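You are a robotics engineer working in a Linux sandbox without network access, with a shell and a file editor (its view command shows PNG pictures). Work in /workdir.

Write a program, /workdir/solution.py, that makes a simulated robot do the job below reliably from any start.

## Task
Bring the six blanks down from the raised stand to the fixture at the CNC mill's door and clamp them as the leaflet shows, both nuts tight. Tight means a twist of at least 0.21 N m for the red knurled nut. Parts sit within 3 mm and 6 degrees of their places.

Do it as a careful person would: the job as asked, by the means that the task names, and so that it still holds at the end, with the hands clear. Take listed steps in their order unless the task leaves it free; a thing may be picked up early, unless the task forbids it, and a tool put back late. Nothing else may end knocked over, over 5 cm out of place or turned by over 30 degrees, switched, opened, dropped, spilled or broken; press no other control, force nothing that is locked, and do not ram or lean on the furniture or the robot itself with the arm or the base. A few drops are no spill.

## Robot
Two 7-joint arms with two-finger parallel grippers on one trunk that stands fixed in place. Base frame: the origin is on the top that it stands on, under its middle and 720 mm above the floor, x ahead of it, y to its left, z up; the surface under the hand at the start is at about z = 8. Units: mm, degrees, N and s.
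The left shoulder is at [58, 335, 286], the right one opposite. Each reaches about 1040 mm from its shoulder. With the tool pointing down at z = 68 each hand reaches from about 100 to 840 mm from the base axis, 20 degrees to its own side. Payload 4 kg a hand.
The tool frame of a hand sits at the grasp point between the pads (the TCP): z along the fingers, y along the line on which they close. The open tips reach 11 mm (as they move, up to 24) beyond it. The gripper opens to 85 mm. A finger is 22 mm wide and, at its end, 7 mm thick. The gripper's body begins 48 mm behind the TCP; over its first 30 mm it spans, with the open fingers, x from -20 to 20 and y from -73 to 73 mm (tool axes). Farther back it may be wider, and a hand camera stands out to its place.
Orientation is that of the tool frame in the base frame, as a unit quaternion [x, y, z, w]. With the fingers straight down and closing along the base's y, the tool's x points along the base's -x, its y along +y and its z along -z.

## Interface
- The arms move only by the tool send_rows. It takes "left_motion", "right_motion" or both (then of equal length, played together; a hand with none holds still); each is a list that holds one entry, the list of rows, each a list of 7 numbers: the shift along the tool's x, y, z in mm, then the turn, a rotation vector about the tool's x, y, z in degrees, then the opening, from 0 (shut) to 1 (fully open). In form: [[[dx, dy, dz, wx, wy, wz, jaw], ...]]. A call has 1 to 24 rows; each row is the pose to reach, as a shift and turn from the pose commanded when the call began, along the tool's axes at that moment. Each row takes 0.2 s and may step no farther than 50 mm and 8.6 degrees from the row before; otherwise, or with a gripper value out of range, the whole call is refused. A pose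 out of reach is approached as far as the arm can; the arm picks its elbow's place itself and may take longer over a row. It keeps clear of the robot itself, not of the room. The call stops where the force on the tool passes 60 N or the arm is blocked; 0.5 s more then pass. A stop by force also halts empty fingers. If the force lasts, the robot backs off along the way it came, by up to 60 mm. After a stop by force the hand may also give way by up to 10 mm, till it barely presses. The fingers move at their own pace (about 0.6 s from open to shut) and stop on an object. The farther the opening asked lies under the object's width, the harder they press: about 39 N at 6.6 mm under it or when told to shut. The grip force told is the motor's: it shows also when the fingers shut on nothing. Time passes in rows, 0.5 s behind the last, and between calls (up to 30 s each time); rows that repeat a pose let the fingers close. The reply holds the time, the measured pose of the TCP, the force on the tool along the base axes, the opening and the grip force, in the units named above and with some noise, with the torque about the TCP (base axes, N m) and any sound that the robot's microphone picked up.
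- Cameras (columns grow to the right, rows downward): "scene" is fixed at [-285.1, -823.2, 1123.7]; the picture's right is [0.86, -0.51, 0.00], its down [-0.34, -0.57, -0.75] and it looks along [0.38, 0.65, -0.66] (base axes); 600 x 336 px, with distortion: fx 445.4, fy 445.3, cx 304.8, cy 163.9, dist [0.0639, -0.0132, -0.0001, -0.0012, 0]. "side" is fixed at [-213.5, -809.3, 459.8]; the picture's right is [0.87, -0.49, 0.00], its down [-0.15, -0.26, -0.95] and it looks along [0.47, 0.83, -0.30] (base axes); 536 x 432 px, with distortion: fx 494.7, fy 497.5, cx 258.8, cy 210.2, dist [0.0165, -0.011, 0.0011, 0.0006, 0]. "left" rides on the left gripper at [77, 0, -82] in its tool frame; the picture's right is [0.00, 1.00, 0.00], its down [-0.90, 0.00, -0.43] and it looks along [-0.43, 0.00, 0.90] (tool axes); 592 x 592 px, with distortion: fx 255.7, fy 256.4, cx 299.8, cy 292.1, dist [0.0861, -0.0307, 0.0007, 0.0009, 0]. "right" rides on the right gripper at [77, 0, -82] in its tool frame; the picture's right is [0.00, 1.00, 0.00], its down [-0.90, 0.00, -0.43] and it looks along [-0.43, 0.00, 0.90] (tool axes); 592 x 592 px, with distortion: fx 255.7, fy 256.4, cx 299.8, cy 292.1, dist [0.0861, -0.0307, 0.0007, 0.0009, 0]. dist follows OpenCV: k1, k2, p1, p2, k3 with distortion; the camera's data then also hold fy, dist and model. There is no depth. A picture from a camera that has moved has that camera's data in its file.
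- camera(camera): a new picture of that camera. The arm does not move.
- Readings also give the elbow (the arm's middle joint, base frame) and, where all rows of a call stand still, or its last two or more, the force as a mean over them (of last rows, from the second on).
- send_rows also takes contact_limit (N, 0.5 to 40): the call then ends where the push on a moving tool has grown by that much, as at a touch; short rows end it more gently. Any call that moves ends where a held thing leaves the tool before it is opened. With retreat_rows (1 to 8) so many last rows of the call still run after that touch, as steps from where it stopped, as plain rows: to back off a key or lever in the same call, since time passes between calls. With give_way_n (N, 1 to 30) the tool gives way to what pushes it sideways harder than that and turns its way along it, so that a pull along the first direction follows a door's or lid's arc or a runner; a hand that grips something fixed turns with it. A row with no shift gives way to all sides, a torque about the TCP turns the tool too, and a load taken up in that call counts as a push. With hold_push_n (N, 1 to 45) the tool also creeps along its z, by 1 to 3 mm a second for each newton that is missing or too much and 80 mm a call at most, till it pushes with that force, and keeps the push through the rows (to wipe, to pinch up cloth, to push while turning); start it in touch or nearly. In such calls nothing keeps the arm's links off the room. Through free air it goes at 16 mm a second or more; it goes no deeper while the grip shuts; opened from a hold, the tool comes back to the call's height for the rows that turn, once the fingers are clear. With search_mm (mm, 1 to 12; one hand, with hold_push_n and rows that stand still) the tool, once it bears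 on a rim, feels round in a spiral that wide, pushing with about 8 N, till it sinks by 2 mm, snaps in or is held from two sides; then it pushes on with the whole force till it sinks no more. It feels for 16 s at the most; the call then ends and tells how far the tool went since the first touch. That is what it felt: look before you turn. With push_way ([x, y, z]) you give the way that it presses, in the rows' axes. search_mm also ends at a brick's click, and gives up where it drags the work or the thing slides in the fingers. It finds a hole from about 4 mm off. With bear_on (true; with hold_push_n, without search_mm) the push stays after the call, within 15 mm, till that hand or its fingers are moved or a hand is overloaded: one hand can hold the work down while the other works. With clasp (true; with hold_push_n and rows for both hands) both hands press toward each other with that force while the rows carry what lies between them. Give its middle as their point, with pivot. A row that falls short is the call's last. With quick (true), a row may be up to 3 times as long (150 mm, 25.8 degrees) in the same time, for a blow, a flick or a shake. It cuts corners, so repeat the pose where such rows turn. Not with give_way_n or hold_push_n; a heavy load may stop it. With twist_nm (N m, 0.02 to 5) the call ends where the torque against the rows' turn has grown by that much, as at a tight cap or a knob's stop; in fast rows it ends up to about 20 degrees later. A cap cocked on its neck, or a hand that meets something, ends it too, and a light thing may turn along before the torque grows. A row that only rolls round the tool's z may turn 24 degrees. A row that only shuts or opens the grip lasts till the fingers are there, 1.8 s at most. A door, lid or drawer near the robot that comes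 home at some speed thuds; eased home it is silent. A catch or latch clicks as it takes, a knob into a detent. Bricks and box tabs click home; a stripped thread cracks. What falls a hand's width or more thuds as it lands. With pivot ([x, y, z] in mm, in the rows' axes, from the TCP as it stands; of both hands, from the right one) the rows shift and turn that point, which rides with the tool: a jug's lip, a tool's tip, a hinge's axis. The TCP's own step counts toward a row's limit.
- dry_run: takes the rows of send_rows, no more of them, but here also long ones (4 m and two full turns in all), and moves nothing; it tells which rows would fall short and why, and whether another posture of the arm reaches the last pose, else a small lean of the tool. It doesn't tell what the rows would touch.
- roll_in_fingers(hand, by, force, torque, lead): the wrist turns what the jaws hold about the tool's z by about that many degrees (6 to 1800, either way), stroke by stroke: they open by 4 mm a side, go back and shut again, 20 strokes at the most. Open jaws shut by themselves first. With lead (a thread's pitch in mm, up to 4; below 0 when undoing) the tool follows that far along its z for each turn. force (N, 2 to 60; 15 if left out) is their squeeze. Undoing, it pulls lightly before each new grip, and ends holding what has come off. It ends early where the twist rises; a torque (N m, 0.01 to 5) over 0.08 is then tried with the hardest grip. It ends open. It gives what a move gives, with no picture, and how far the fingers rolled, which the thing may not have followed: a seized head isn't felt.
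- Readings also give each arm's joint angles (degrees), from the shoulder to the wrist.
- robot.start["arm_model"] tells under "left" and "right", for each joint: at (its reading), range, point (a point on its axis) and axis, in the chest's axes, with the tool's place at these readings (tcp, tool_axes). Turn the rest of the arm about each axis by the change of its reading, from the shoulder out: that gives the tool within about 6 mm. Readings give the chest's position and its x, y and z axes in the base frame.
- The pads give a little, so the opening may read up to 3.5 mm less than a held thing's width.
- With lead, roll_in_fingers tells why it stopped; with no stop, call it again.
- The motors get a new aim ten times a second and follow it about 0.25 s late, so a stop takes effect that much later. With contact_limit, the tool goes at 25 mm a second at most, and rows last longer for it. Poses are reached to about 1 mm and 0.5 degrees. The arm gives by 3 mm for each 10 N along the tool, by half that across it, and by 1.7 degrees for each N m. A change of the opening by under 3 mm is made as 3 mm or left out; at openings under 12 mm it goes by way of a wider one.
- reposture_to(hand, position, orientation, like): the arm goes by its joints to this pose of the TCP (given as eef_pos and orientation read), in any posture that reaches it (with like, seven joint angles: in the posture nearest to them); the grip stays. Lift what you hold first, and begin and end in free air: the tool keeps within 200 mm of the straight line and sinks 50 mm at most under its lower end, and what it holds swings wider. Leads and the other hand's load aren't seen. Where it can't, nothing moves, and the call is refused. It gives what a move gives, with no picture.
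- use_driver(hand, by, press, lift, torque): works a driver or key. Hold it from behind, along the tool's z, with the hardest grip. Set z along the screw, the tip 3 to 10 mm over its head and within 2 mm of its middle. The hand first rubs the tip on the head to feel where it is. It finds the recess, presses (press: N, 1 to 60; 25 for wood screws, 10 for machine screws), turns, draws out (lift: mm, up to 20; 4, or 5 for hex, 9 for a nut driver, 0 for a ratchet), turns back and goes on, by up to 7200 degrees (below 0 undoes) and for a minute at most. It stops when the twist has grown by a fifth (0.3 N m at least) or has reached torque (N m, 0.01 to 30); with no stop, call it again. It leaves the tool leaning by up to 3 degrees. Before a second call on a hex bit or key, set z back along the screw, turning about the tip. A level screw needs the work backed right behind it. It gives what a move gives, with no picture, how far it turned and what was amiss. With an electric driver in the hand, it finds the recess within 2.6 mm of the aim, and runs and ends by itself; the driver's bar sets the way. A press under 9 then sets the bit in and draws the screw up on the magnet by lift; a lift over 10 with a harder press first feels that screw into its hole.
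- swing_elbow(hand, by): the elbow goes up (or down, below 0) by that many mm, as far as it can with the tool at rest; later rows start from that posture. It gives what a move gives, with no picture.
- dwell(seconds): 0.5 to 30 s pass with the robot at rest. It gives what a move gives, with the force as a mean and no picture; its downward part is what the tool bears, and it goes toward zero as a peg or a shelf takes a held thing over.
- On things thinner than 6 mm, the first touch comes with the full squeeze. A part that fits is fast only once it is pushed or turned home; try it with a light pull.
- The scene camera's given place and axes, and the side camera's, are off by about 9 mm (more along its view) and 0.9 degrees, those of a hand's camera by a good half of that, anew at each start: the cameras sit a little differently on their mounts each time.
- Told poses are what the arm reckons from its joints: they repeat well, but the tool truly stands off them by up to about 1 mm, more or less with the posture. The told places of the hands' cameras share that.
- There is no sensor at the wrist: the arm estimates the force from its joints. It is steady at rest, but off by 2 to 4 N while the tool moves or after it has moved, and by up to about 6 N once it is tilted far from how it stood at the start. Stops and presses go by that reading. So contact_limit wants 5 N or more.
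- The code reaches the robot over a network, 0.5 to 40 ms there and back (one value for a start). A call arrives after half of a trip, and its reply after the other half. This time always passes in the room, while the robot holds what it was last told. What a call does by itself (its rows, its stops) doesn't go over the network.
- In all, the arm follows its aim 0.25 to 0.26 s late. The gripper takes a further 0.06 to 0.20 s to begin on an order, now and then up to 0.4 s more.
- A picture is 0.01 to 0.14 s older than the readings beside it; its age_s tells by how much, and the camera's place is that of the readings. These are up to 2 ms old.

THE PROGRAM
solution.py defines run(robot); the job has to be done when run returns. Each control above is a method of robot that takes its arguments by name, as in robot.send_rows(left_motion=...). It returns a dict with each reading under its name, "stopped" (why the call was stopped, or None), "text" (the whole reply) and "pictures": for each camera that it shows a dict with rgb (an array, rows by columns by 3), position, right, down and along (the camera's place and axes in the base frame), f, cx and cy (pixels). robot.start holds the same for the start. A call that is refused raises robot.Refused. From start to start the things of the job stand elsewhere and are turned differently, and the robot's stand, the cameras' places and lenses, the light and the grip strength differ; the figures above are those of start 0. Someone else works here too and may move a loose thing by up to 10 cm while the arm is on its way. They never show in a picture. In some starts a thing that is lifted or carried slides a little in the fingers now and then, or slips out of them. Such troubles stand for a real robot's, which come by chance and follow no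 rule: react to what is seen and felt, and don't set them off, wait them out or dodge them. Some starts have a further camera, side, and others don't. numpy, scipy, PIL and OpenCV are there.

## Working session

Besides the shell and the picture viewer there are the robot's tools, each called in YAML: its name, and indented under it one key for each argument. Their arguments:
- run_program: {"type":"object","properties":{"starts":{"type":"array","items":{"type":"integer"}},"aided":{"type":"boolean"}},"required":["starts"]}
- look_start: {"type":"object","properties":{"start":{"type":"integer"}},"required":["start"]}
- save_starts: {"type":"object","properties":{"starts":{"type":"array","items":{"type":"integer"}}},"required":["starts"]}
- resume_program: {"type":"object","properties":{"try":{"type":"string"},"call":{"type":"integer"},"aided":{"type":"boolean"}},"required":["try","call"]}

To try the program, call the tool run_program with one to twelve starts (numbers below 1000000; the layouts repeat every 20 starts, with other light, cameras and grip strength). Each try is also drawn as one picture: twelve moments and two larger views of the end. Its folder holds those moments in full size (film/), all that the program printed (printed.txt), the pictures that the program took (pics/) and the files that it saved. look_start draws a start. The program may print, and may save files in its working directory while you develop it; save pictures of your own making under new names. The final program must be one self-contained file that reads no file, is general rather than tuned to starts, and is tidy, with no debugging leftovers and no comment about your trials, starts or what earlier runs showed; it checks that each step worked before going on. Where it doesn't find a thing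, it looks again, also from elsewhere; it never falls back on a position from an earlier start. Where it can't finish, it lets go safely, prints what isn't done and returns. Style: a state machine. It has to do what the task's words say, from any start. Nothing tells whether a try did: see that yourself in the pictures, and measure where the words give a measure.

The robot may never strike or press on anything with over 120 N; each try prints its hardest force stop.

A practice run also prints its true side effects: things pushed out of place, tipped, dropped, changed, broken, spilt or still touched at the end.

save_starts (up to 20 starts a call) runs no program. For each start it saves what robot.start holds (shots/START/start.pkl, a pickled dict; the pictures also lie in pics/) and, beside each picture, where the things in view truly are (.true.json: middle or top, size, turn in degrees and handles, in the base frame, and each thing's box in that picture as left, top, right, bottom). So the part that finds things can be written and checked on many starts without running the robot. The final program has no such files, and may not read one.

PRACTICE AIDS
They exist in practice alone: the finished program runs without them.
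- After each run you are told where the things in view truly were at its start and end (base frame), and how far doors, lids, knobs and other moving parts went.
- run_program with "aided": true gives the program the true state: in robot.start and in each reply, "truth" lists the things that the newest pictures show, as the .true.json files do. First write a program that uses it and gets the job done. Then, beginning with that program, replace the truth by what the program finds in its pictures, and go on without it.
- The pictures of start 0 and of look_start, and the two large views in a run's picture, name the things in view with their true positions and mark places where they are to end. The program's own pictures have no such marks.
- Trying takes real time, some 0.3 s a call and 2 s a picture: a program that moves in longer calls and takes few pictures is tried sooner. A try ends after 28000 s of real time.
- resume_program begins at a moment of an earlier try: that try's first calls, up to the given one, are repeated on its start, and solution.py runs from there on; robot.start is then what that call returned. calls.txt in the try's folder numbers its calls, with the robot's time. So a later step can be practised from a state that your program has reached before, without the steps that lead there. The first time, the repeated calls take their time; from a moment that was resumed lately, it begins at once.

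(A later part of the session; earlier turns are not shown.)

```bash
cd /workdir && sed -n 1,330p src/e_job.py
```

```text
# ---------------------------------------------------------------------------------------------
# The job
# ---------------------------------------------------------------------------------------------

PARKING = {"left": (-240, 800, 290), "right": (280, -240, 300)}
# Hand poses to look from, in the fixture's frame.
CALIBRATION_VIEWS = {
    "left": [(27, 250, 300, 0, 0), (7, 230, 250, -90, -15), (27, 180, 230, -170, 0),
             (7, 130, 200, 110, 20), (15, 30, 190, 65, 25)],
    "right": [(20, -200, 280, 0, 0), (25, -130, 200, -50, 10), (5, -60, 190, -95, 25),
              (10, -150, 220, -165, 5)]}
SEARCH_VIEWS = {
    "left": [(20, 260, 250, 110, 20), (30, 30, 240, 80, 20), (-110, 200, 250, 170, 0),
             (60, 150, 240, 160, 10), (0, 430, 250, 130, 15), (0, 300, 250, -60, 0)],
    "right": [(0, -270, 230, -90, 20), (20, -90, 230, -90, 20), (-90, -200, 230, -50, 10),
              (20, -460, 250, -30, 0), (70, -220, 230, -160, 10), (-30, -380, 250, -170, 0)]}

LEANS = np.arange(-45.0, 66.0, 5.0)
BEST_GRIP_ANGLE = 24      # between hand and part: the camera then sees the held part well
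HOVER = 60.0
LONGEST_STROKE = 150.0
TIGHT = 0.21
SNUG = 0.3                # more than the arm's torque estimate wanders while a nut runs free
MOST_TWIST = 0.75
KNURL = 36.0              # how well the fingers hold a nut varies over this angle
PATIENCE = 14             # setbacks at one seat before the job is given up


@dataclass(eq=False)
class Place:
    """Where a part is to be put, in the fixture's frame."""
    name: str
    kind: Kind
    centre: np.ndarray
    entry: float = 0.0     # the part meets its pocket or stud this far above
    hover: float = HOVER
    tilt: float = 0.0
    filled: bool = False
    done: bool = False     # filled, checked and, for a nut, tight

    @property
    def home(self):
        """Where the part is in the end: a nut is run down from where it is put."""
        return self.centre - THREAD_LENGTH * UP * (self.kind is NUT)


def leaflet_order():
    blanks = [Place(f"{kind.name} {number + 1}", kind, np.array([*stud + offset, PLATE_TOP + 22]), SPIGOT, 92)
              for kind, stud in STUDS.items() for number, offset in enumerate(AROUND_STUD)]
    return blanks + [Place(f"{kind.name} over the {metal.name}s", kind, np.array([*stud, height]),
                           STUD_TOP - kind.foot - height, STUD_TOP + 24 - kind.foot - height)
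                     for kind, height in ((CLAMP, 108.0), (NUT, 128.0 + THREAD_LENGTH))
                     for metal, stud in STUDS.items()]


def spare_places(kind, tilt):
    """Places on the bench, between the arms, where a part can be put down for a new grip."""
    spots = sorted(itertools.product((-60, 0, 60), (-400, -330, -260, -200)),
                   key=lambda spot: np.hypot(spot[0], spot[1] + 270))
    return [Place("the bench", kind, np.array([*spot, kind.rest_height(tilt)]), tilt=tilt) for spot in spots]


@dataclass
class Plan:
    cost: float
    arm: Arm
    part: Part
    picks: np.ndarray      # hand poses, the best first
    place: Place


@dataclass
class Stroke:
    merit: float
    arm: Arm
    start: np.ndarray
    angle: float


class State(Enum):
    LOCATE = auto()        # find the fixture roughly
    CALIBRATE = auto()     # calibrate both hand cameras on it, and take stock
    CHOOSE = auto()        # next place of the leaflet, and a part and an arm for it
    SEARCH = auto()
    INSPECT = auto()       # look from three sides at a part that may have tipped over
    APPROACH = auto()
    GRIP = auto()
    CARRY = auto()
    LOWER = auto()
    START_THREAD = auto()
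    RUN_DOWN = auto()
    TIGHTEN = auto()
    RELEASE = auto()
    CHECK = auto()
    RECOVER = auto()
    FINISH = auto()
    END = auto()


class Job:
    """The state machine. Each state is the method of the same name and returns the next state."""

    def __init__(self, robot):
        self.troubles = (Setback, robot.Refused)
        self.arms = [Arm(robot, "left"), Arm(robot, "right")]
        self.cell = None
        self.seats = leaflet_order()
        self.loose = []            # parts seen outside their seats, the surest first
        self.dropped = False       # whether a part for the next seat may lie on its side
        self.viewpoints = None     # those left in the running search
        self.suspects = []         # points where that search has seen what may be the dropped part
        self.inspected = 0         # how many of these have had a closer look
        self.dice = np.random.default_rng(0)
        self.plan = None
        self.stroke = None
        self.pick = None           # the hand pose of the next grip
        self.tried = []            # hand poses set out for since the last seat was done
        self.setbacks = 0          # since the last seat was done

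    def run(self):
        state = State.LOCATE
        while state is not State.END:
            try:
                state = getattr(self, state.name.lower())()
            except self.troubles as setback:
                print(f"{state.name}: {setback}")
                self.setbacks += 1
                state = State.RECOVER if self.setbacks < PATIENCE + 4 else State.FINISH

    # What is known -----------------------------------------------------------------------------

    @property
    def seat(self):
        return next((seat for seat in self.seats if not seat.done), None)

    @property
    def can_search(self):
        return self.viewpoints != [] or self.inspected < len(self.suspects)

    def wanted(self, kind):
        return sum(seat.kind is kind and not seat.filled for seat in self.seats)

    def at_hand(self, kind):
        return [part for part in self.loose if part.kind is kind][:self.wanted(kind)]

    def seated(self, seat):
        return Part(seat.kind, self.arm.fixture.out(seat.home), UP)

    def all_seated(self):
        return [self.seated(seat) for seat in self.seats if seat.filled]

    def known_parts(self):
        return self.loose + self.all_seated()

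    def remember(self, parts):
        known = sorted(self.loose + parts, key=lambda part: -part.match)
        self.loose = [part for rank, part in enumerate(known)
                      if all(map(part.is_apart, known[:rank] + self.all_seated()))]
        self.loose = [part for part in self.loose if part.match > 0.7 or part in self.at_hand(part.kind)]

    def notice(self, view, middle, reach):
        """Takes note of the parts that a picture shows near a point, and returns them."""
        seats = np.array([self.arm.fixture.out(seat.centre + seat.kind.foot * UP) for seat in self.seats])
        dropped = self.seat.kind if self.dropped else None
        found = find_parts(view, self.cell.spots(view.eye.origin, middle, reach), seats, dropped)
        self.remember([part for part in found if part.kind is not dropped and part.is_upright])
        for part in found:
            known = [other.middle for other in self.known_parts()] + self.suspects
            is_new = all(np.linalg.norm(part.middle - point) > 22 for point in known)
            if part.kind is dropped and is_new and part.match > 0.6 - 0.1 * self.setbacks / PATIENCE:
                self.suspects.append(part.middle)
        return found

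    def lose(self, *suspects):
        """The part may now be anywhere and lie any way, so the next search starts afresh."""
        self.dropped, self.viewpoints, self.suspects, self.inspected = True, None, list(suspects), 0

    # Getting about -----------------------------------------------------------------------------

    def partner(self, arm):
        return self.arms[arm is self.arms[0]]

    def reach(self, arm, opening, without=None):
        """For work close to the parts, with the other arm parked."""
        other = self.partner(arm)
        parts = [part for part in self.known_parts() if part is not without]
        rods = arm_rods(other.shoulder, np.array([*PARKING[other.side], 0.0, 0.0]))
        return Reach(arm.shoulder, self.cell.solids(parts, rods), opening)

    def detour(self, arm, poses):
        """A cost for poses that take a long turn to get to, or that are like one already tried."""
        costs = np.abs(poses[:, 3] - arm.pose[3]) / 180
        for pose in self.tried:
            costs += 1.5 * np.exp(-np.linalg.norm((poses - pose) * POSE_SCALE, axis=1) / 150)
        return costs

    def travel(self, goals, above=0.0, opening=None):
        """Takes the hand above the first of the poses that it can get to, and returns that pose."""
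        arm, other = self.arm, self.partner(self.arm)
        solids = self.cell.solids(self.known_parts(), arm_rods(other.shoulder, other.pose), TALLEST_PART)
        reach = Reach(arm.shoulder, solids, min(arm.width, opening or FULL_OPENING), arm.load)
        for goal in unwound(arm.shoulder, goals[:8]).repeat(2, axis=0):
            route = reach.route(arm.pose, raised(goal, above), self.dice)
            if route is not None:
                arm.set_opening(min(arm.opening, opening or FULL_OPENING))
                arm.follow(route)
                arm.set_opening(opening or arm.opening)
                return goal
        raise Setback(f"no clear way for the {arm.side} hand")

    def park(self, arm):
        if np.linalg.norm(arm.pose[:3] - PARKING[arm.side]) > 10:
            self.arm = arm
            poses = rings(arm.shoulder, PARKING[arm.side], [0])
            costs = self.reach(arm, FULL_OPENING).strain(poses)
            self.travel(ranked(poses, 5 * costs + self.detour(arm, poses)))

    def use(self, arm):
        self.park(self.partner(arm))
        self.arm = arm

    def look_from(self, wish):
        """A picture from about this hand pose."""
        changes = grid((0, -30, 30), (0, -40, 40), (0, 40), (0, -15, 15), (0, -8, 8))
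        cost = self.reach(self.arm, FULL_OPENING).strain(wish + changes) + 0.2 * (changes != 0).sum(1)
        self.travel(ranked(wish + changes, cost), opening=FULL_OPENING)
        return self.arm.look()

    def slanted_views(self, arm, point, earlier=()):
        """Hand poses that see a point from a new side, and their costs. All look aslant, because
        from above glare may hide bright steel."""
        shifts = range(-180, 181, 45)
        poses = grid(shifts, shifts, (100, 140, 180), range(-175, 176, 35), (0, 15, 30))
        poses += (*point, arm.pose[3], 0)
        axes = attitude(poses[:, 3], poses[:, 4])
        sights = unit(point - poses[:, :3] - axes @ (arm.camera.origin - PINCH * UP))
        _, down, along = (np.einsum("ni,nij->nj", sights, axes) @ arm.camera.axes).T
        passing = point - np.multiply.outer((40, 70, 100), sights)
        good = (along > 0.8) & (down < 0.1) & (np.abs(tilt_of(-sights) - 34) < 7)
        good &= (passing[..., 2] > self.cell.ground(passing) + 15).all(0)
        poses, sights = unwound(arm.shoulder, poses[good]), sights[good]
        costs = 2 * self.reach(arm, FULL_OPENING).strain(poses) + (poses[:, 2] - point[2]) / 200
        costs += np.linalg.norm((poses - arm.pose) * POSE_SCALE, axis=1) / 300
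        for view in earlier:
            costs += 6 * np.exp(-3 * np.linalg.norm(sights - unit(point - view.eye.origin), axis=1))
        return poses, costs

    def look_aslant(self, point, earlier):
        self.travel(ranked(*self.slanted_views(self.arm, point, earlier)), opening=FULL_OPENING)
        return self.arm.look()

    def in_base_frame(self, poses):
        """Hand poses that are given in the fixture's frame."""
        poses, fixture = np.array(poses, float), self.cell.fixture
        return np.column_stack([fixture.out(poses[:, :3]), poses[:, 3:] + (heading_of(fixture.axes[:, 0]), 0)])

    # Planning a transfer -----------------------------------------------------------------------

    def pickings(self, arm, part):
        """Hand poses that take hold of a part, the hand's angle to the part in each, and their costs."""
        yaws = YAWS[::2] if part.is_upright else heading_of(part.axis) + np.array([0, 180, -12, 12, 168, 192])
        poses = grid([0], [0], [0] if part.is_upright else (0, 5, 10), yaws, LEANS) + (*part.centre, 0, 0)
        poses = unwound(arm.shoulder, poses)
        askew = np.abs(direction(poses[:, 3] + 90, 90.0) @ part.axis)
        costs = self.reach(arm, part.kind.opening).strain(poses, (0, HOVER / 2, HOVER))
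        costs += (poses[:, 2] - part.centre[2]) / 4 + 5 * askew
        angles = wrap(poses[:, 4] - slope(part.axis, poses[:, 3]))
        able = np.isfinite(costs)
        return poses[able], angles[able], costs[able]

    def placings(self, arm, place, leans, part=None):
        """Hand poses that put a part in a place, and their costs."""
        poses = rings(arm.shoulder, arm.fixture.out(place.centre), leans)
        costs = self.reach(arm, place.kind.let_go, part).strain(poses, (0, place.hover / 2, place.hover))
        if place.kind is NUT and place in self.seats:
            costs += 4 * np.exp(-turning_room(poses, costs) / 60)
        if place.tilt:
            costs += 8 * np.tile(uniform_filter(self.dead_ends(place, part), 7, mode="wrap"), len(leans))
        return poses, costs

    def dead_ends(self, place, part):
        """1 at the YAWS that would lay a part down so that no hand leans far enough to stand it up."""
        dead = np.ones(len(YAWS))
        for arm, lean in itertools.product(self.arms, (-45, 60)):
            poses = rings(arm.shoulder, arm.fixture.out(place.centre + 5 * UP), [lean])
            poses = turned(poses, 180 * (lean * place.tilt < 0))
            dead *= np.isinf(self.reach(arm, place.kind.opening, part).strain(poses, (0, HOVER)))
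        return dead

    def plan_transfer(self, parts, places):
        """The easiest way to bring one of the parts to the first of the places that allows one."""
        options = [(arm, part, *self.pickings(arm, part)) for arm in self.arms for part in parts]
        for place in places:
            plans = []
            for arm, part, picks, angles, pick_costs in options:
                leans = 5 * np.round(wrap(angles + place.tilt) / 5)
                if not np.isin(leans, LEANS).any():
                    continue
                puts, put_costs = self.placings(arm, place, np.intersect1d(leans, LEANS), part)
                onward = put_costs + np.abs(picks[:, 3, None] - puts[:, 3]) / 150
                costs = pick_costs + np.where(leans[:, None] == puts[:, 4], onward, np.inf).min(1)
                costs += np.abs(angles - BEST_GRIP_ANGLE) / 12 + self.detour(arm, picks)
                plans.append(Plan(costs.min() + 0.5 * (arm is not self.arm), arm, part, ranked(picks, costs), place))
            plans = [plan for plan in plans if np.isfinite(plan.cost)]
            if plans:
                return min(plans, key=lambda plan: plan.cost)
        return None

    def free_places(self, kind, may_lie, part=None):
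        places = []
        for tilt in (0, kind.lying_tilt, -kind.lying_tilt) if may_lie else (0,):
            places += [place for place in spare_places(kind, tilt)
                       if all(other.distance(self.cell.fixture.out(place.centre)) > 75
                              for other in self.loose if other is not part)][:3]
        return places

    def load_placings(self, place):
        """The hand poses that put the held part in a place, the best first."""
        poses, costs = self.placings(self.arm, place, [wrap(self.arm.load.grip_angle + place.tilt)])
        return ranked(poses, costs + self.detour(self.arm, poses))

    # Turning a nut -----------------------------------------------------------------------------

    def best_stroke(self, arm):
        """A long, easy clockwise stroke round the seat's stud, with the hand as upright as may be."""
        poses = rings(arm.shoulder, arm.fixture.out(self.seat.home), np.arange(0, 31, 5))
        costs = self.reach(arm, NUT.opening).strain(poses)
```

```bash
cd /workdir && sed -n 330,620p src/e_job.py
```

```text
        costs = self.reach(arm, NUT.opening).strain(poses)
        room = turning_room(poses, np.where(costs < costs.min() + 0.5, costs, np.inf))
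        merits = (np.minimum(room, LONGEST_STROKE) + room / 100) * (1 - poses[:, 4] / 50) + 5 * (arm is self.arm)
        best = merits.argmax()
        angle = min(room[best], LONGEST_STROKE)
        return Stroke(merits[best], arm, turned(poses[best], (room[best] - angle) / 2), angle)

    def twist(self, start, angle, torque, pace):
        """One stroke at the nut: open, go back, grip, turn. True if it ended at that torque."""
        arm = self.arm
        arm.set_opening(NUT.let_go + 3)
        arm.shut_at(start)
        if not arm.grips(NUT):
            self.seat.filled = False
            self.lose()
            raise Setback("the nut is not on its stud")
        return "torque" in (arm.move(turned(start, angle), turn=pace, twist_nm=torque) or "")

    # The states --------------------------------------------------------------------------------

    def locate(self):
        for attempt, arm in itertools.product(range(3), self.arms):
            if attempt:
                arm.move(arm.pose + (min(200 - arm.pose[0], 0), 0, 0, 0, 0))
                arm.move(turned(arm.pose, 70))
            rough = spot_fixture(arm.look())
            if rough is not None:
                self.cell = Cell(Frame.level(*rough[:2], 0, rough[3]), [each.shoulder for each in self.arms])
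                return State.CALIBRATE
        print("The fixture is not in sight.")
        return State.FINISH

    def calibrate(self):
        views = []
        for arm in self.arms:
            self.use(arm)
            wishes = raised(self.in_base_frame(CALIBRATION_VIEWS[arm.side]), 15.0 * (self.setbacks % 4))
            own = [self.look_from(wish) for wish in wishes]
            arm.mount, arm.fixture = calibrate_camera(own)
            views += own
        self.cell = Cell(self.arms[0].fixture, [arm.shoulder for arm in self.arms])
        self.cell.surfaces.append(spot_stand(views, self.cell.fixture))
        for view in sorted(views, key=lambda view: -view.eye.origin[2]):
            self.notice(view, view.eye.origin, 0.7 * view.eye.origin[2])
        self.use(self.arms[0])
        return State.CHOOSE

    def choose(self):
        seat = self.seat
        if seat is None or self.setbacks >= PATIENCE:
            return State.FINISH
        parts = self.at_hand(seat.kind)
        for part in parts:
            if part.kind is NUT and part.is_upright and not part.is_apart(self.seated(seat)):
                self.loose.remove(part)
                seat.filled = True
        if seat.filled:
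            return State.RUN_DOWN if seat.kind is NUT else State.CHECK
        if len(parts) < self.wanted(seat.kind) and self.can_search:
            return State.SEARCH
        astray = [part for part in parts if not part.is_upright or self.cell.ground(part.middle) == PLATE_TOP]
        for group in [[part] for part in astray] + [parts] + [[part] for part in parts if part not in astray]:
            places = [seat]
            if len(group) == 1:
                places += self.free_places(seat.kind, not group[0].is_upright, group[0])
                if seat.kind is NUT and not group[0].is_upright:
                    places.remove(seat)    # a hand that leans so far has no room to start the thread
            self.plan = self.plan_transfer(group, places)
            if self.plan:
                return State.APPROACH
        self.loose = [part for part in self.loose if part not in parts]
        if self.can_search:
            return State.SEARCH
        self.lose()
        self.setbacks += 4
        raise Setback(f"no {seat.kind.name} is in sight and in reach")

    def search(self):
        if self.inspected < len(self.suspects):
            return State.INSPECT
        if self.viewpoints is None:
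            self.viewpoints = sorted(
                ((arm, wish) for arm in self.arms for wish in self.in_base_frame(SEARCH_VIEWS[arm.side])),
                key=lambda view: (view[0] is not self.arm, np.linalg.norm((view[1] - self.arm.pose)[:3])))
        arm, wish = self.viewpoints.pop(0)
        self.use(arm)
        view = self.look_from(wish + self.dice.normal(0, self.setbacks, 5) * (2, 3, 0, 1, 0))
        self.notice(view, view.eye.origin, 330)
        return State.CHOOSE

    def inspect(self):
        point, views = self.suspects[self.inspected], []
        self.inspected += 1
        self.use(max(self.arms, key=lambda arm: np.isfinite(self.slanted_views(arm, point)[1]).sum()
                     * (3 if arm is self.arm else 1)))
        for _ in range(3):
            views.append(self.look_aslant(point, views))
        part = find_pose(views, self.seat.kind, point, self.known_parts())
        if part:
            self.remember([part])
        elif self.inspected == 1:
            for view in views:
                self.notice(view, point, 130)
        return State.CHOOSE

    def approach(self):
        plan, kind = self.plan, self.plan.part.kind
        self.tried.append(plan.picks[0])
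        self.use(plan.arm)
        pick = self.travel(plan.picks, HOVER, kind.opening)
        view = self.arm.look()
        self.loose.remove(plan.part)
        if self.dropped or not plan.part.is_upright:
            seen = [fit([view], plan.part, SIDEWAYS)]
            self.suspects.append(plan.part.middle)    # to be looked at again if the grip fails
        else:
            seen = self.notice(view, pick, 130)
        for part in seen:
            shift = part.centre - plan.part.centre
            if part.kind is kind and part.match > 0.4 and np.linalg.norm(shift) < 15:
                plan.part, self.pick = part, pick + (*shift, 0, 0)
                if np.isfinite(self.reach(self.arm, kind.opening).strain(self.pick[None], (0, 20))[0]):
                    return State.GRIP
        raise Setback(f"the {kind.name} is not as it was last seen")

    def grip(self):
        arm, part = self.arm, self.plan.part
        self.loose = [other for other in self.loose if other.is_apart(part)]
        arm.move(raised(self.pick, 45))
        if arm.creep(self.pick, shift=5) > 3:
            raise Setback("the fingers met something")
        arm.set_opening(0)
        if not arm.grips(part.kind):
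            raise Setback(f"the fingers did not shut on the {part.kind.name}")
        arm.load = part.seen_from(arm.tool)
        arm.load.centre[1] = 0
        arm.move(raised(self.pick, HOVER))
        return State.CARRY

    def carry(self):
        place = self.plan.place
        self.tried.append(self.travel(self.load_placings(place), place.hover))
        return State.LOWER

    def lower(self):
        arm, place = self.arm, self.plan.place
        arm.load = find_held(arm.look(), arm.load)
        yaw, lean = arm.pose[3], wrap(arm.load.grip_angle + place.tilt)
        if abs(lean - arm.pose[4]) > 6:
            raise Setback(f"the {place.kind.name} has turned in the fingers")
        pinch = arm.fixture.out(place.centre) + attitude(yaw, lean) @ (PINCH * UP - arm.load.centre)
        target = np.array([*pinch, yaw, lean])
        if arm.creep(raised(target, place.entry + 12), shift=5) > 3:
            raise Setback(f"something lies under the {place.kind.name}")
        arm.move(raised(target, place.entry + 6))
        arm.creep(raised(target, -3), shift=3 if place.entry > 5 else 1.5)
        slack = np.clip(place.entry / 3, 1.6, 6)
        if place.entry and arm.pose[2] > target[2] + slack:
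            arm.feel_for_hole()
            arm.creep(raised(arm.pose, min(target[2] - 3 - arm.pose[2], -0.5)), shift=3)
            if arm.pose[2] > target[2] + 7:
                raise Setback(f"the {place.kind.name} does not go home")
        return State.START_THREAD if place is self.seat and place.kind is NUT else State.RELEASE

    def start_thread(self):
        arm = self.arm
        poses = np.array([turned(arm.pose, angle) for angle in YAWS[::-1]])
        room = turning_room(poses, self.reach(arm, NUT.let_go).strain(poses))[-1]
        arm.move(turned(arm.pose, np.clip(room - 5, 0, 90)))
        before = arm.pose[2]
        arm.move(raised(arm.pose, 6.5))
        if arm.pose[2] > before + 2.5:
            raise Setback("the nut has not caught the thread")
        arm.move(raised(arm.pose, -4))
        arm.load, self.seat.filled = None, True
        arm.set_opening(NUT.let_go + 3)
        arm.move(raised(arm.pose, 25))
        return State.RUN_DOWN

    def run_down(self):
        self.stroke = stroke = max(map(self.best_stroke, self.arms), key=lambda stroke: stroke.merit)
        if stroke.angle < 25:
            raise Setback("no room to turn the nut")
        self.use(stroke.arm)
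        self.travel([stroke.start], 35, NUT.let_go + 3)
        if self.arm.creep(stroke.start, shift=5) > 3:
            raise Setback("the fingers met something")
        to_turn, stops = 2 * 360 * THREAD_LENGTH / PITCH, 0
        while to_turn > 0 and stops < 2:
            stops = stops + 1 if self.twist(stroke.start, stroke.angle, SNUG, pace=8) else 0
            to_turn -= stroke.start[3] - self.arm.pose[3]
        return State.TIGHTEN

    def tighten(self):
        """Short strokes, each from a new grip on the knurl, till the nut has twice borne the twist."""
        twists = []
        for first in (0, 3, 1.5, 4.5):
            for angle in np.arange(first, min(KNURL + 1, self.stroke.angle - 5), 6):
                self.twist(turned(self.stroke.start, angle), 5, MOST_TWIST, pace=3)
                twists.append(self.arm.ease_off(NUT.let_go + 3))
            if sorted(twists)[-2] >= TIGHT:
                print(f"The {self.seat.name} bears {max(twists):.2f} N m.")
                self.plan.place = self.seat
                return State.RELEASE
            if max(twists) < TIGHT * 0.6:
                break
        raise Setback("the nut is not tight yet")

    def release(self):
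        arm, place = self.arm, self.plan.place
        arm.load, place.filled = None, True
        arm.set_opening(max(arm.opening, place.kind.let_go))
        arm.move(raised(arm.pose, HOVER))
        arm.set_opening(place.kind.opening)
        if place is self.seat:
            return State.CHECK
        self.setbacks += 1
        self.lose(self.seated(place).middle)
        return State.CHOOSE

    def check(self):
        """Looks at the part just put in and, after the last of its shape, at all of them."""
        arm, seat = self.arm, self.seat
        alike = [other for other in self.seats if other.kind.drums == seat.kind.drums]
        unseen = alike if all(other.filled for other in alike) else [seat]
        views = [arm.look()]
        for _ in range(4 + len(unseen) // 2):
            views.append(self.look_aslant(np.mean([self.seated(other).middle for other in unseen], 0), views))
            unseen = [other for other in unseen if not is_there(views, self.seated(other))]
            if not unseen:
                self.lose()
                seat.done, self.dropped, self.setbacks, self.tried = True, False, 0, []
                return State.CHOOSE
        for other in unseen:
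            other.filled = other.done = False
        self.lose(*(self.seated(other).middle for other in unseen))
        raise Setback("not seen in place: " + "; ".join(other.name for other in unseen))

    def recover(self):
        arm = self.arm
        if self.cell is None or self.cell.surfaces == SURFACES:
            return State.CALIBRATE if self.cell else State.LOCATE
        if arm.load and not arm.grips(arm.load.kind):
            self.lose()
            arm.load = None
        self.dropped |= self.setbacks > 2
        arm.level()
        if not arm.load and arm.opening == 0:
            arm.set_opening(min(max(self.seat.kind.let_go, arm.width + 5), FULL_OPENING))
        lift = (115 if arm.load else 90) - (arm.pose[2] - self.cell.ground(arm.pose[:3]))
        if lift > 5:
            arm.move(raised(arm.pose, lift))
        if not arm.load:
            arm.set_opening(FULL_OPENING)
            self.notice(arm.look(), arm.pose, 150)
            if self.dropped and not self.suspects:
                self.suspects.append(np.append(arm.pose[:2], self.cell.ground(arm.pose[:3]) + 18))
            return State.CHOOSE
        places = self.free_places(arm.load.kind, may_lie=True)
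        if self.setbacks % 3 and self.setbacks < PATIENCE:
            places.insert(0, self.plan.place)
        self.plan.place = next((place for place in places if len(self.load_placings(place))), self.plan.place)
        return State.CARRY

    def finish(self):
        for arm in sorted(self.arms, key=lambda arm: arm is not self.arm) if self.cell else []:
            with suppress(*self.troubles):
                if arm.load:
                    arm.creep(raised(arm.pose, -arm.pose[2]))
            with suppress(*self.troubles):
                arm.load = None
                if arm.opening == 0:
                    arm.set_opening(min(arm.width + 8, FULL_OPENING))
                    arm.move(raised(arm.pose, HOVER))
                self.park(arm)
        missing = "; ".join(seat.name for seat in self.seats if not seat.done)
        print(f"Not done: {missing}." if missing else "The fixture is loaded and both nuts are tight.")
        return State.END


def run(robot):
    Job(robot).run()
```

```bash
cd /workdir && ls runs | tail -12 && for s in 29 34; do echo == $s; cat runs/020_start$s/printed.txt | head -30; grep -v '^ *$' runs/020_start$s/debug.txt | wc -l; done; cat dev/shim.py; cat dev/x_tip.py
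```

```text
019_start30
019_start31
019_start32
019_start48
020_start20
020_start21
020_start25
020_start27
020_start29
020_start33
020_start34
020_start37
== 29
[416.0] CHOOSE: no steel blank is in sight and in reach
[2060.5] CHOOSE: no steel blank is in sight and in reach
[3339.5] CHOOSE: no steel blank is in sight and in reach
[3358.5] Not done: steel blank 3; brass blank 1; brass blank 2; brass blank 3.
1674
== 34
[309.9] CHOOSE: no steel blank is in sight and in reach
[1271.6] CHOOSE: no steel blank is in sight and in reach
[2288.3] CHOOSE: no steel blank is in sight and in reach
[2304.8] Not done: steel blank 3; brass blank 1; brass blank 2; brass blank 3.
1176


# ===== development shim (not part of the final program) =====
import pickle as _pk, time as _tm, traceback as _tb
np.set_printoptions(suppress=True, precision=1, linewidth=220)
_LOG=[]; _S={'state':'', 't':0, 'truth':[], 'n':0}
_KH={'steel':11,'brass':11,'bell ':15,'red k':5}
import builtins as _bi
_DBG=open('debug.txt','w',buffering=1)
def print(*a):
    _bi.print(*a,file=_DBG)
    if not str(a[0]).startswith(('  ','==','DROP','GRIP: test')): _bi.print(f"[{_S['t']}]",*a)
def _el(sd,r,R):
    sh=np.array([60,330 if sd=='left' else -330,286.]); w=r[sd+'_eef_pos']-HAND*R[:,2]
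    return np.linalg.norm(skeleton(sh,joints_for(sh,np.array([*(w-(HAND+16)*UP),0,0])))[0]-r[sd+'_elbow'])
class _Robot:
    def __init__(s,r): s._r=r; s.start=r.start; s.Refused=r.Refused
    def __getattr__(s,name):
        f=getattr(s._r,name)
        def call(**k):
            r=f(**k); _S['n']+=1
            if name=='camera':
                _S['truth']=r.get('truth',[]); _S['r']=r; return r
            if name=='dry_run':
                if 'fall short' in r['text']: print('   DRY',r['text'][:200])
                return r
            sd='left' if 'left_motion' in k or k.get('hand')=='left' else 'right'
            R=Rotation.from_quat(r[sd+'_orientation']).as_matrix(); yaw=heading_of(R[:,1])-90
            p=np.array([*(r[sd+'_eef_pos']+16*R[:,2]),wrap(yaw),slope(-R[:,2],yaw)])
            _S['t']=r['t']
            extra=[l[:170] for l in r['text'].split('\n') if not l.startswith(('t:','left_','right_','chest','left joints','right joints'))]
            extra=[l.split(';')[0] if l.startswith('stopped') and 'asked' in l else l for l in extra]
            o={a:(b if a!='like' else np.round(b).astype(int).tolist()) for a,b in k.items() if 'motion' not in a and a not in('push_way','position','orientation','hand')}
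            if 'leant' in r['text'] or 'out of reach' in r['text']:
                _S['w']=_S.get('w',0)+1
                if _S['w']<4: print('!',_S['state'],p,extra)
            print(f"  {r['t']} {sd[0]} {p} w{r[sd+'_width']} g{r[sd+'_grip_force']} F{np.array(r[sd+'_ft_force'])} Tz{r[sd+'_wrist_torque'][2]} q{np.round(r[sd+'_joint angles']).astype(int)} el{_el(sd,r,R):.0f}",o or '',extra or '')
            return r
        return call
def _d(p):
    s=f"{p.kind.name[:5]}{p.centre} tilt{tilt_of(p.axis):.0f}@{heading_of(p.axis):.0f} m{p.match:.2f}"
    T=[t for t in _S['truth'] if t['name'][:5] in _KH]
    if T:
        t=min(T,key=lambda t:np.linalg.norm(t['centre']-p.middle))
        s+=f" <{t['name'][:5]} err{p.middle-t['centre']} t{t['tilt']}>"
    return s
def _wrap():
    g=globals()
    look=Arm.look
    def look2(a):
        v=look(a); r=_S['r']
        print(f"  PIC {len(_LOG)}")
        _LOG.append(dict(state=_S['state'],side=a.side,pic={k:x for k,x in r['pictures'][a.side].items() if k!='rgb'},tool=(a.tool.origin,a.tool.axes),width=a.width,mount=a.mount,truth=r.get('truth'),t=_S['t']))
        return v
    Arm.look=look2
    def tup(p): return (p.kind.name,p.centre,p.axis,p.match)
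    fp,fh,it,cc,ss=find_parts,find_held,is_there,calibrate_camera,spot_stand
    def fp2(*a,**k):
        t=_tm.process_time(); o=fp(*a,**k); print(f'  FOUND {_tm.process_time()-t:.1f}s',' | '.join(map(_d,o))); _LOG[-1]['found']=[tup(p) for p in o]; return o
    def fh2(v,l):
        o=fh(v,l); print('  HELD was',l.centre,round(l.grip_angle,1),'now',o.centre,round(o.grip_angle,1),'same' if o is l else '',_d(Part(o.kind,v.tool.out(o.centre),v.tool.axes@o.axis,o.match)),'' if o is l else 'PRIOR '+_d(Part(l.kind,v.tool.out(l.centre),v.tool.axes@l.axis,0))); _LOG[-1]['held']=(tup(l),tup(o)); return o
    def it2(v,e,*a,**k):
        o=it(v,e,*a,**k); ps=[fit([x],e,(3,3,1,1)) for x in v]; gd=[x for x,p in zip(v,ps) if p.match>.45]
        print('  THERE',o,fit(gd,e,(3,3,3,1)).centre-e.centre if len(gd)>1 else None,' '.join(f'm{p.match:.2f}' for p in ps),_d(e)); _LOG[-1]['expected']=tup(e); return o
    fq=find_pose
    def fq2(v,k,n,ot):
        o=fq(v,k,n,ot); print('  POSE',k.name,n,o and _d(o)); _LOG[-1]['pose']=(k.name,n,o and tup(o)); return o
    g['find_pose']=fq2
    def cc2(v):
        o=cc(v); print('  CAL',o[0].round(2).tolist(),o[1].origin.round(2).tolist(),heading_of(o[1].axes[:,0]).round(2)); _LOG[-1]['cal']=(o[0],o[1].origin,o[1].axes); return o
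    def ss2(*a):
        o=ss(*a); print('  STAND',np.array(o).tolist()); return o
    g.update(find_parts=fp2,find_held=fh2,is_there=it2,calibrate_camera=cc2,spot_stand=ss2)
    for st in State:
        n=st.name.lower()
        if hasattr(Job,n):
            def w(self,f=getattr(Job,n),n=st.name):
                _S['state']=n; print(f"== {n} t={_S['t']} call={_S['n']} wall={_tm.time()-_T0:.0f}",self.seat.name if self.seat else '')
                if '_hook' in g: _hook(self,n)
                return f(self)
            setattr(Job,n,w)
_run=run
def run(robot):
    global _T0
    _T0=_tm.time(); _wrap()
    try: _run(_Robot(robot))
    except Exception as e: print('  '+_tb.format_exc()); raise SystemExit(repr(e))
    finally: _pk.dump(_LOG,open('log.pkl','wb'))

_H={'rng':None,'plan':set()}
def _grip(self):
    arm, part = self.arm, self.plan.part
    if self.seat.name not in _H['plan']: return _G(self)
    _H['plan'].remove(self.seat.name)
    self.loose = [other for other in self.loose if other.is_apart(part)]
    arm.move(raised(self.pick, 45)); arm.creep(self.pick, shift=5); arm.set_opening(0)
    ld=part.seen_from(arm.tool); n=int(_H['rng'].integers(3,5))
    poses=raised(self.pick,np.array([14,24,36,48,60,60,60.])); poses[1:,:3]+=direction(_H['rng'].uniform(0,360),90)*_H['rng'].uniform(2,7)
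    arm.play(poses,[0]*n+[part.kind.width+8]*(7-n)); arm.set_opening(0); arm.load=ld
    print('DROP',self.seat.name,n)
    raise Setback('test slip')
_G=Job.grip; Job.grip=_grip
def _hook(job,state):
    if _H['rng'] is None:
        st=job.arms[0].robot.start
        _H['rng']=np.random.default_rng(int(st['pictures']['left']['rgb'].sum()))
        _H['plan']={s.name for s in job.seats[:6]}
        for s in job.seats[6:]: s.done=True
```

```bash
cd /workdir && grep -n -E '^==|POSE|FOUND|DROP|^[A-Z]+:' runs/020_start29/debug.txt | awk -F: '{print}' | cut -c1-260 | sed -n '/steel blank 3/,$p' | head -70
```

```text
228:== CHOOSE t=329.3 call=153 wall=562 steel blank 3
229:== SEARCH t=329.3 call=153 wall=562 steel blank 3
232:  FOUND 1.4s brass[202.7 626.1 122. ] tilt0@-145 m0.90 <brass err[-0.3  1.1  0. ] t0> | steel[249.7 416.5  89. ] tilt0@-82 m0.90 <steel err[0.7 0.5 0. ] t0> | steel[195.9 385.1  89. ] tilt0@-48 m0.85 <steel err[0.9 0.1 0. ] t0> | brass[276.7 557.  122. ] t
233:== CHOOSE t=330.9 call=155 wall=569 steel blank 3
234:== SEARCH t=330.9 call=155 wall=569 steel blank 3
237:  FOUND 1.3s brass[275.8 557.8 122. ] tilt0@-157 m0.87 <brass err[-0.2  0.8  0. ] t0> | brass[275.9 693.5 122. ] tilt0@-84 m0.74 <brass err[-0.1  0.5 -0. ] t0> | steel[195.1 384.9  89. ] tilt0@-134 m0.64 <steel err[ 0.1 -0.1  0. ] t0>
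238:== CHOOSE t=336.4 call=157 wall=580 steel blank 3
239:== SEARCH t=336.4 call=157 wall=580 steel blank 3
243:  FOUND 1.1s steel[249.5 415.3  89. ] tilt0@124 m0.84 <steel err[ 0.5 -0.7  0. ] t0> | brass[276.4 556.9 122. ] tilt0@83 m0.80 <brass err[ 0.4 -0.1  0. ] t0> | brass[202.8 625.5 122. ] tilt0@103 m0.78 <brass err[-0.2  0.5 -0. ] t0> | brass[276.2 693.4 122.
244:== CHOOSE t=346.2 call=160 wall=595 steel blank 3
245:== SEARCH t=346.2 call=160 wall=595 steel blank 3
249:  FOUND 1.1s steel[195.7 385.7  89. ] tilt0@-142 m0.83 <steel err[0.7 0.7 0. ] t0> | steel[249.4 417.1  89. ] tilt0@-103 m0.81 <steel err[0.4 1.1 0. ] t0> | brass[276.  693.5 122. ] tilt0@-113 m0.77 <brass err[ 0.   0.6 -0. ] t0> | brass[202.9 626.5 122. ]
250:== CHOOSE t=356.2 call=163 wall=610 steel blank 3
251:== SEARCH t=356.2 call=163 wall=610 steel blank 3
255:  FOUND 1.2s brass[276.5 693.1 122. ] tilt0@-106 m0.91 <brass err[0.5 0.1 0. ] t0> | brass[276.6 557.3 122. ] tilt0@114 m0.89 <brass err[ 0.6  0.3 -0. ] t0> | brass[203.1 625.4 122. ] tilt0@-142 m0.88 <brass err[0.1 0.4 0. ] t0>
256:== CHOOSE t=361.1 call=166 wall=619 steel blank 3
257:== SEARCH t=361.1 call=166 wall=619 steel blank 3
262:  FOUND 1.4s knurl[164.3 161.3  15. ] tilt0@-116 m0.97 <red k err[ 0.3  0.3 -0. ] t0> | knurl[24.4 83.1 15. ] tilt0@107 m0.95 <red k err[ 0.4  0.1 -0. ] t0> | bell [380.3   7.8  35. ] tilt0@168 m0.84 <bell  err[ 1.3 -0.2 -0. ] t0> | steel[249.1 417.5  89. 
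263:== CHOOSE t=367.4 call=170 wall=629 steel blank 3
264:== SEARCH t=367.4 call=170 wall=629 steel blank 3
271:  FOUND 1.3s knurl[163.  160.9  15. ] tilt0@-117 m0.99 <red k err[-1.  -0.1 -0. ] t0> | steel[248.7 417.1  89. ] tilt0@158 m0.92 <steel err[-0.3  1.1 -0. ] t0> | bell [168.7  28.2  35. ] tilt0@78 m0.88 <bell  err[-0.3 -0.8 -0. ] t0> | bell [379.5   7.1  35
272:== CHOOSE t=380.5 call=176 wall=646 steel blank 3
273:== SEARCH t=380.5 call=176 wall=646 steel blank 3
276:  FOUND 1.3s knurl[22.3 83.7 15. ] tilt0@-163 m0.99 <red k err[-1.7  0.7 -0. ] t0> | knurl[162.5 162.   15. ] tilt0@180 m0.96 <red k err[-1.5  1.  -0. ] t0> | steel[194.6 386.7  89. ] tilt0@-98 m0.89 <steel err[-0.4  1.7 -0. ] t0> | bell [378.5   9.   35. 
277:== CHOOSE t=387.3 call=178 wall=657 steel blank 3
278:== SEARCH t=387.3 call=178 wall=657 steel blank 3
281:  FOUND 1.4s knurl[163.7 161.9  15. ] tilt0@-17 m0.98 <red k err[-0.3  0.9 -0. ] t0> | knurl[23.  83.5 15. ] tilt0@-135 m0.95 <red k err[-1.   0.5 -0. ] t0> | bell [379.5   8.4  35. ] tilt0@153 m0.87 <bell  err[ 0.5  0.4 -0. ] t0> | steel[195.3 386.1  89. 
282:== CHOOSE t=395.0 call=180 wall=670 steel blank 3
283:== SEARCH t=395.0 call=180 wall=670 steel blank 3
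286:  FOUND 1.4s knurl[22.7 83.2 15. ] tilt0@175 m0.96 <red k err[-1.3  0.2 -0. ] t0> | knurl[162.4 161.3  15. ] tilt0@79 m0.89 <red k err[-1.6  0.3 -0. ] t0> | bell [168.8  29.2  35. ] tilt0@-129 m0.86 <bell  err[-0.2  0.2  0. ] t0>
287:== CHOOSE t=398.3 call=182 wall=679 steel blank 3
288:== SEARCH t=398.3 call=182 wall=679 steel blank 3
291:  FOUND 1.2s knurl[163.4 162.5  15. ] tilt0@109 m0.99 <red k err[-0.6  1.5 -0. ] t0> | knurl[22.9 84.3 15. ] tilt0@146 m0.97 <red k err[-1.1  1.3 -0. ] t0> | bell [168.9  29.9  35. ] tilt0@159 m0.86 <bell  err[-0.1  0.9  0. ] t0> | bell [379.2   9.3  35. ]
292:== CHOOSE t=405.3 call=184 wall=691 steel blank 3
293:== SEARCH t=405.3 call=184 wall=691 steel blank 3
297:  FOUND 1.0s knurl[163.6 162.1  15. ] tilt0@38 m0.96 <red k err[-0.4  1.1 -0. ] t0> | bell [379.    9.5  35. ] tilt0@-161 m0.85 <bell  err[-0.   1.5 -0. ] t0> | bell [169.1  30.   35. ] tilt0@75 m0.75 <bell  err[0.1 1.  0. ] t0>
298:== CHOOSE t=416.0 call=187 wall=704 steel blank 3
299:CHOOSE: no steel blank is in sight and in reach
300:== RECOVER t=416.0 call=187 wall=704 steel blank 3
302:  FOUND 9.8s bell [379.    9.5  35. ] tilt0@-157 m0.89 <bell  err[ 0.1  1.5 -0. ] t0> | bell [169.1  30.   35. ] tilt0@83 m0.76 <bell  err[0.1 1.  0. ] t0>
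303:== CHOOSE t=416.0 call=188 wall=723 steel blank 3
304:== SEARCH t=416.0 call=188 wall=723 steel blank 3
305:== INSPECT t=416.0 call=188 wall=723 steel blank 3
314:  POSE steel blank [ 234.4 -109.6   18. ] None
315:  FOUND 6.9s 
316:  FOUND 5.9s 
317:  FOUND 5.0s 
318:== CHOOSE t=440.1 call=196 wall=777 steel blank 3
319:== SEARCH t=440.1 call=196 wall=777 steel blank 3
322:  FOUND 30.8s knurl[163.6 162.   15. ] tilt0@108 m0.98 <red k err[-0.4  1.  -0. ] t0> | bell [379.1   9.6  35. ] tilt0@-161 m0.88 <bell  err[ 0.1  1.7 -0. ] t0> | bell [169.1  30.1  35. ] tilt0@60 m0.75 <bell  err[0.1 1.1 0. ] t0> | steel[ 439.  -316.8   2
323:== CHOOSE t=467.9 call=198 wall=849 steel blank 3
324:== SEARCH t=467.9 call=198 wall=849 steel blank 3
325:== INSPECT t=467.9 call=198 wall=849 steel blank 3
334:  POSE steel blank [ 431.2 -315.1   22.3] None
335:== CHOOSE t=511.2 call=206 wall=897 steel blank 3
336:== SEARCH t=511.2 call=206 wall=897 steel blank 3
337:== INSPECT t=511.2 call=206 wall=897 steel blank 3
349:  POSE steel blank [445.3 162.3  24.6] None
350:== CHOOSE t=536.2 call=217 wall=945 steel blank 3
351:== SEARCH t=536.2 call=217 wall=945 steel blank 3
352:== INSPECT t=536.2 call=217 wall=945 steel blank 3
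360:  POSE steel blank [ 447.2 -240.1   20.6] None
361:== CHOOSE t=556.9 call=224 wall=991 steel blank 3
362:== SEARCH t=556.9 call=224 wall=991 steel blank 3
363:== INSPECT t=556.9 call=224 wall=991 steel blank 3
370:  POSE steel blank [398.7 132.3  26. ] None
371:== CHOOSE t=572.7 call=230 wall=1019 steel blank 3
372:== SEARCH t=572.7 call=230 wall=1019 steel blank 3
373:== INSPECT t=572.7 call=230 wall=1019 steel blank 3
383:  POSE steel blank [398.9  86.7  25.9] None
```

```bash
cd /workdir && grep -n -E 'POSE|DROP' runs/020_start29/debug.txt | cut -c1-200 | head -40; grep -o -E 'steel\[ *2[0-4][0-9]\.?[0-9]* +(8|9|10|11)[0-9]\.[^|]*' runs/020_start29/debug.txt | head; cat dev/f1.py
```

```text
56:DROP steel blank 1 4
76:  POSE steel blank [326.1 474.8  28.8] None
90:  POSE steel blank [249.9 584.7 122.3] steel[237.6 584.3 116.1] tilt104@-178 m0.63 <steel err[0.3 0.7 0.7] t104>
127:  POSE steel blank [213.9  90.5   4.5] steel[219.5 105.9  -5.1] tilt23@51 m0.28 <steel err[ -4.2   2.6 -33.2] t104>
177:DROP steel blank 2 3
196:  POSE steel blank [203.5 556.  111. ] steel[203.3 556.9 122.3] tilt0@-94 m0.78 <steel err[ 0.3 -0.1  0.3] t0>
314:  POSE steel blank [ 234.4 -109.6   18. ] None
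334:  POSE steel blank [ 431.2 -315.1   22.3] None
349:  POSE steel blank [445.3 162.3  24.6] None
360:  POSE steel blank [ 447.2 -240.1   20.6] None
370:  POSE steel blank [398.7 132.3  26. ] None
383:  POSE steel blank [398.9  86.7  25.9] None
396:  POSE steel blank [ 427.5 -338.9   22.3] None
418:  POSE steel blank [ -12.  -360.7   19.9] None
436:  POSE steel blank [170.5 201.4  26.7] None
446:  POSE steel blank [213.9 202.7  21.7] None
464:  POSE steel blank [355.1 232.7  22.3] None
477:  POSE steel blank [417.4 227.2  21.9] None
496:  POSE steel blank [332.1 214.2  28.4] None
508:  POSE steel blank [312.2 198.9  18.9] None
523:  POSE steel blank [229.5 114.7  24.5] steel[214.8  91.3  15.9] tilt104@-124 m0.63 <steel err[-0.2  0.2  0.4] t104>
545:DROP steel blank 3 4
561:  POSE steel blank [191.2  56.6  23. ] steel[191.1  57.2  13. ] tilt180@-59 m0.61 <steel err[0.1 1.2 1. ] t180>
582:  POSE steel blank [357.6 411.7  28.8] None
605:  POSE steel blank [428.5 629.3  22.1] steel[428.5 627.4  17.9] tilt65@0 m0.35 <brass err[142.6 -65.6 -97.8] t0>
619:  POSE steel blank [390.5 256.2  33.5] None
639:  POSE steel blank [350.7 473.   25.5] None
661:  POSE steel blank [290.2 529.  121.5] None
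674:  POSE steel blank [420.2 463.3  24. ] None
690:  POSE steel blank [383.1 562.7  27.5] None
704:  POSE steel blank [372.8 389.9  31.6] None
718:  POSE steel blank [382.3 616.8  27.9] steel[416.5 630.7  39.9] tilt59@-0 m0.27 <brass err[131.  -62.3 -76.8] t0>
731:  POSE steel blank [383.7 704.1  26.9] None
748:  POSE steel blank [453.6 596.4  24.6] None
762:  POSE steel blank [469.4 618.2  24.7] None
782:  POSE steel blank [416.5 214.4  24.3] None
801:  POSE steel blank [333.3 229.5  27.4] None
812:  POSE steel blank [359.1 229.4  27.3] None
826:  POSE steel blank [  4.1 322.3  21.9] None
849:  POSE steel blank [309.4 230.4  30.5] None
steel[213.6  90.5  75.9] tilt104@-125 m0.72 <steel err[-0.3  0.3  0.6] t104> 
steel[219.5 105.9  -5.1] tilt23@51 m0.28 <steel err[ -4.2   2.6 -33.2] t104>
steel[227.2 107.5  16.5] tilt136@-107 m0.60 <steel err[ 8.5 14.7  6.5] t104> 
steel[214.8  91.3  15.9] tilt104@-124 m0.63 <steel err[-0.2  0.2  0.4] t104>
steel[212.8  89.7  74.8] tilt104@-125 m0.83 <steel err[-1.  -1.5  2.4] t94> 
steel[219.4 105.9  -5.2] tilt25@53 m0.27 <steel err[ -3.4   2.2 -33.2] t104>
steel[222.6 102.8  16.2] tilt128@-120 m0.59 <steel err[ 6.9 10.3  5. ] t104> 
steel[214.9  92.1  14.9] tilt106@-126 m0.61 <steel err[ 1.   0.7 -0.1] t104> 
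from lg import *
import sys
def tile(e,pt,half=60,size=260):
    v=view(e); m=v.project(np.array(pt,float)); sc=size/2/half
    M=np.array([[sc,0,size/2-sc*m[0]],[0,sc,size/2-sc*m[1]]])
    return cv2.warpAffine(v.rgb.astype(np.uint8)[...,::-1].copy(),M,(size,size),flags=cv2.INTER_CUBIC)
if __name__=='__main__':
    ims=[]
    L=load('019_start48'); print([t for t in L[22]['truth'] if t['name'][:5]=='steel'])
    for i in range(21,29): ims.append(cv2.putText(tile(L[i],(283,632,113)),f'48:{i}',(3,14),0,.5,(0,0,255)))
    L=load('019_start32')
    for i in range(30,38): ims.append(cv2.putText(tile(L[i],(144,574,18)),f'32:{i}',(3,14),0,.5,(0,0,255)))
    sheet(ims,'../v/f1.png')
```

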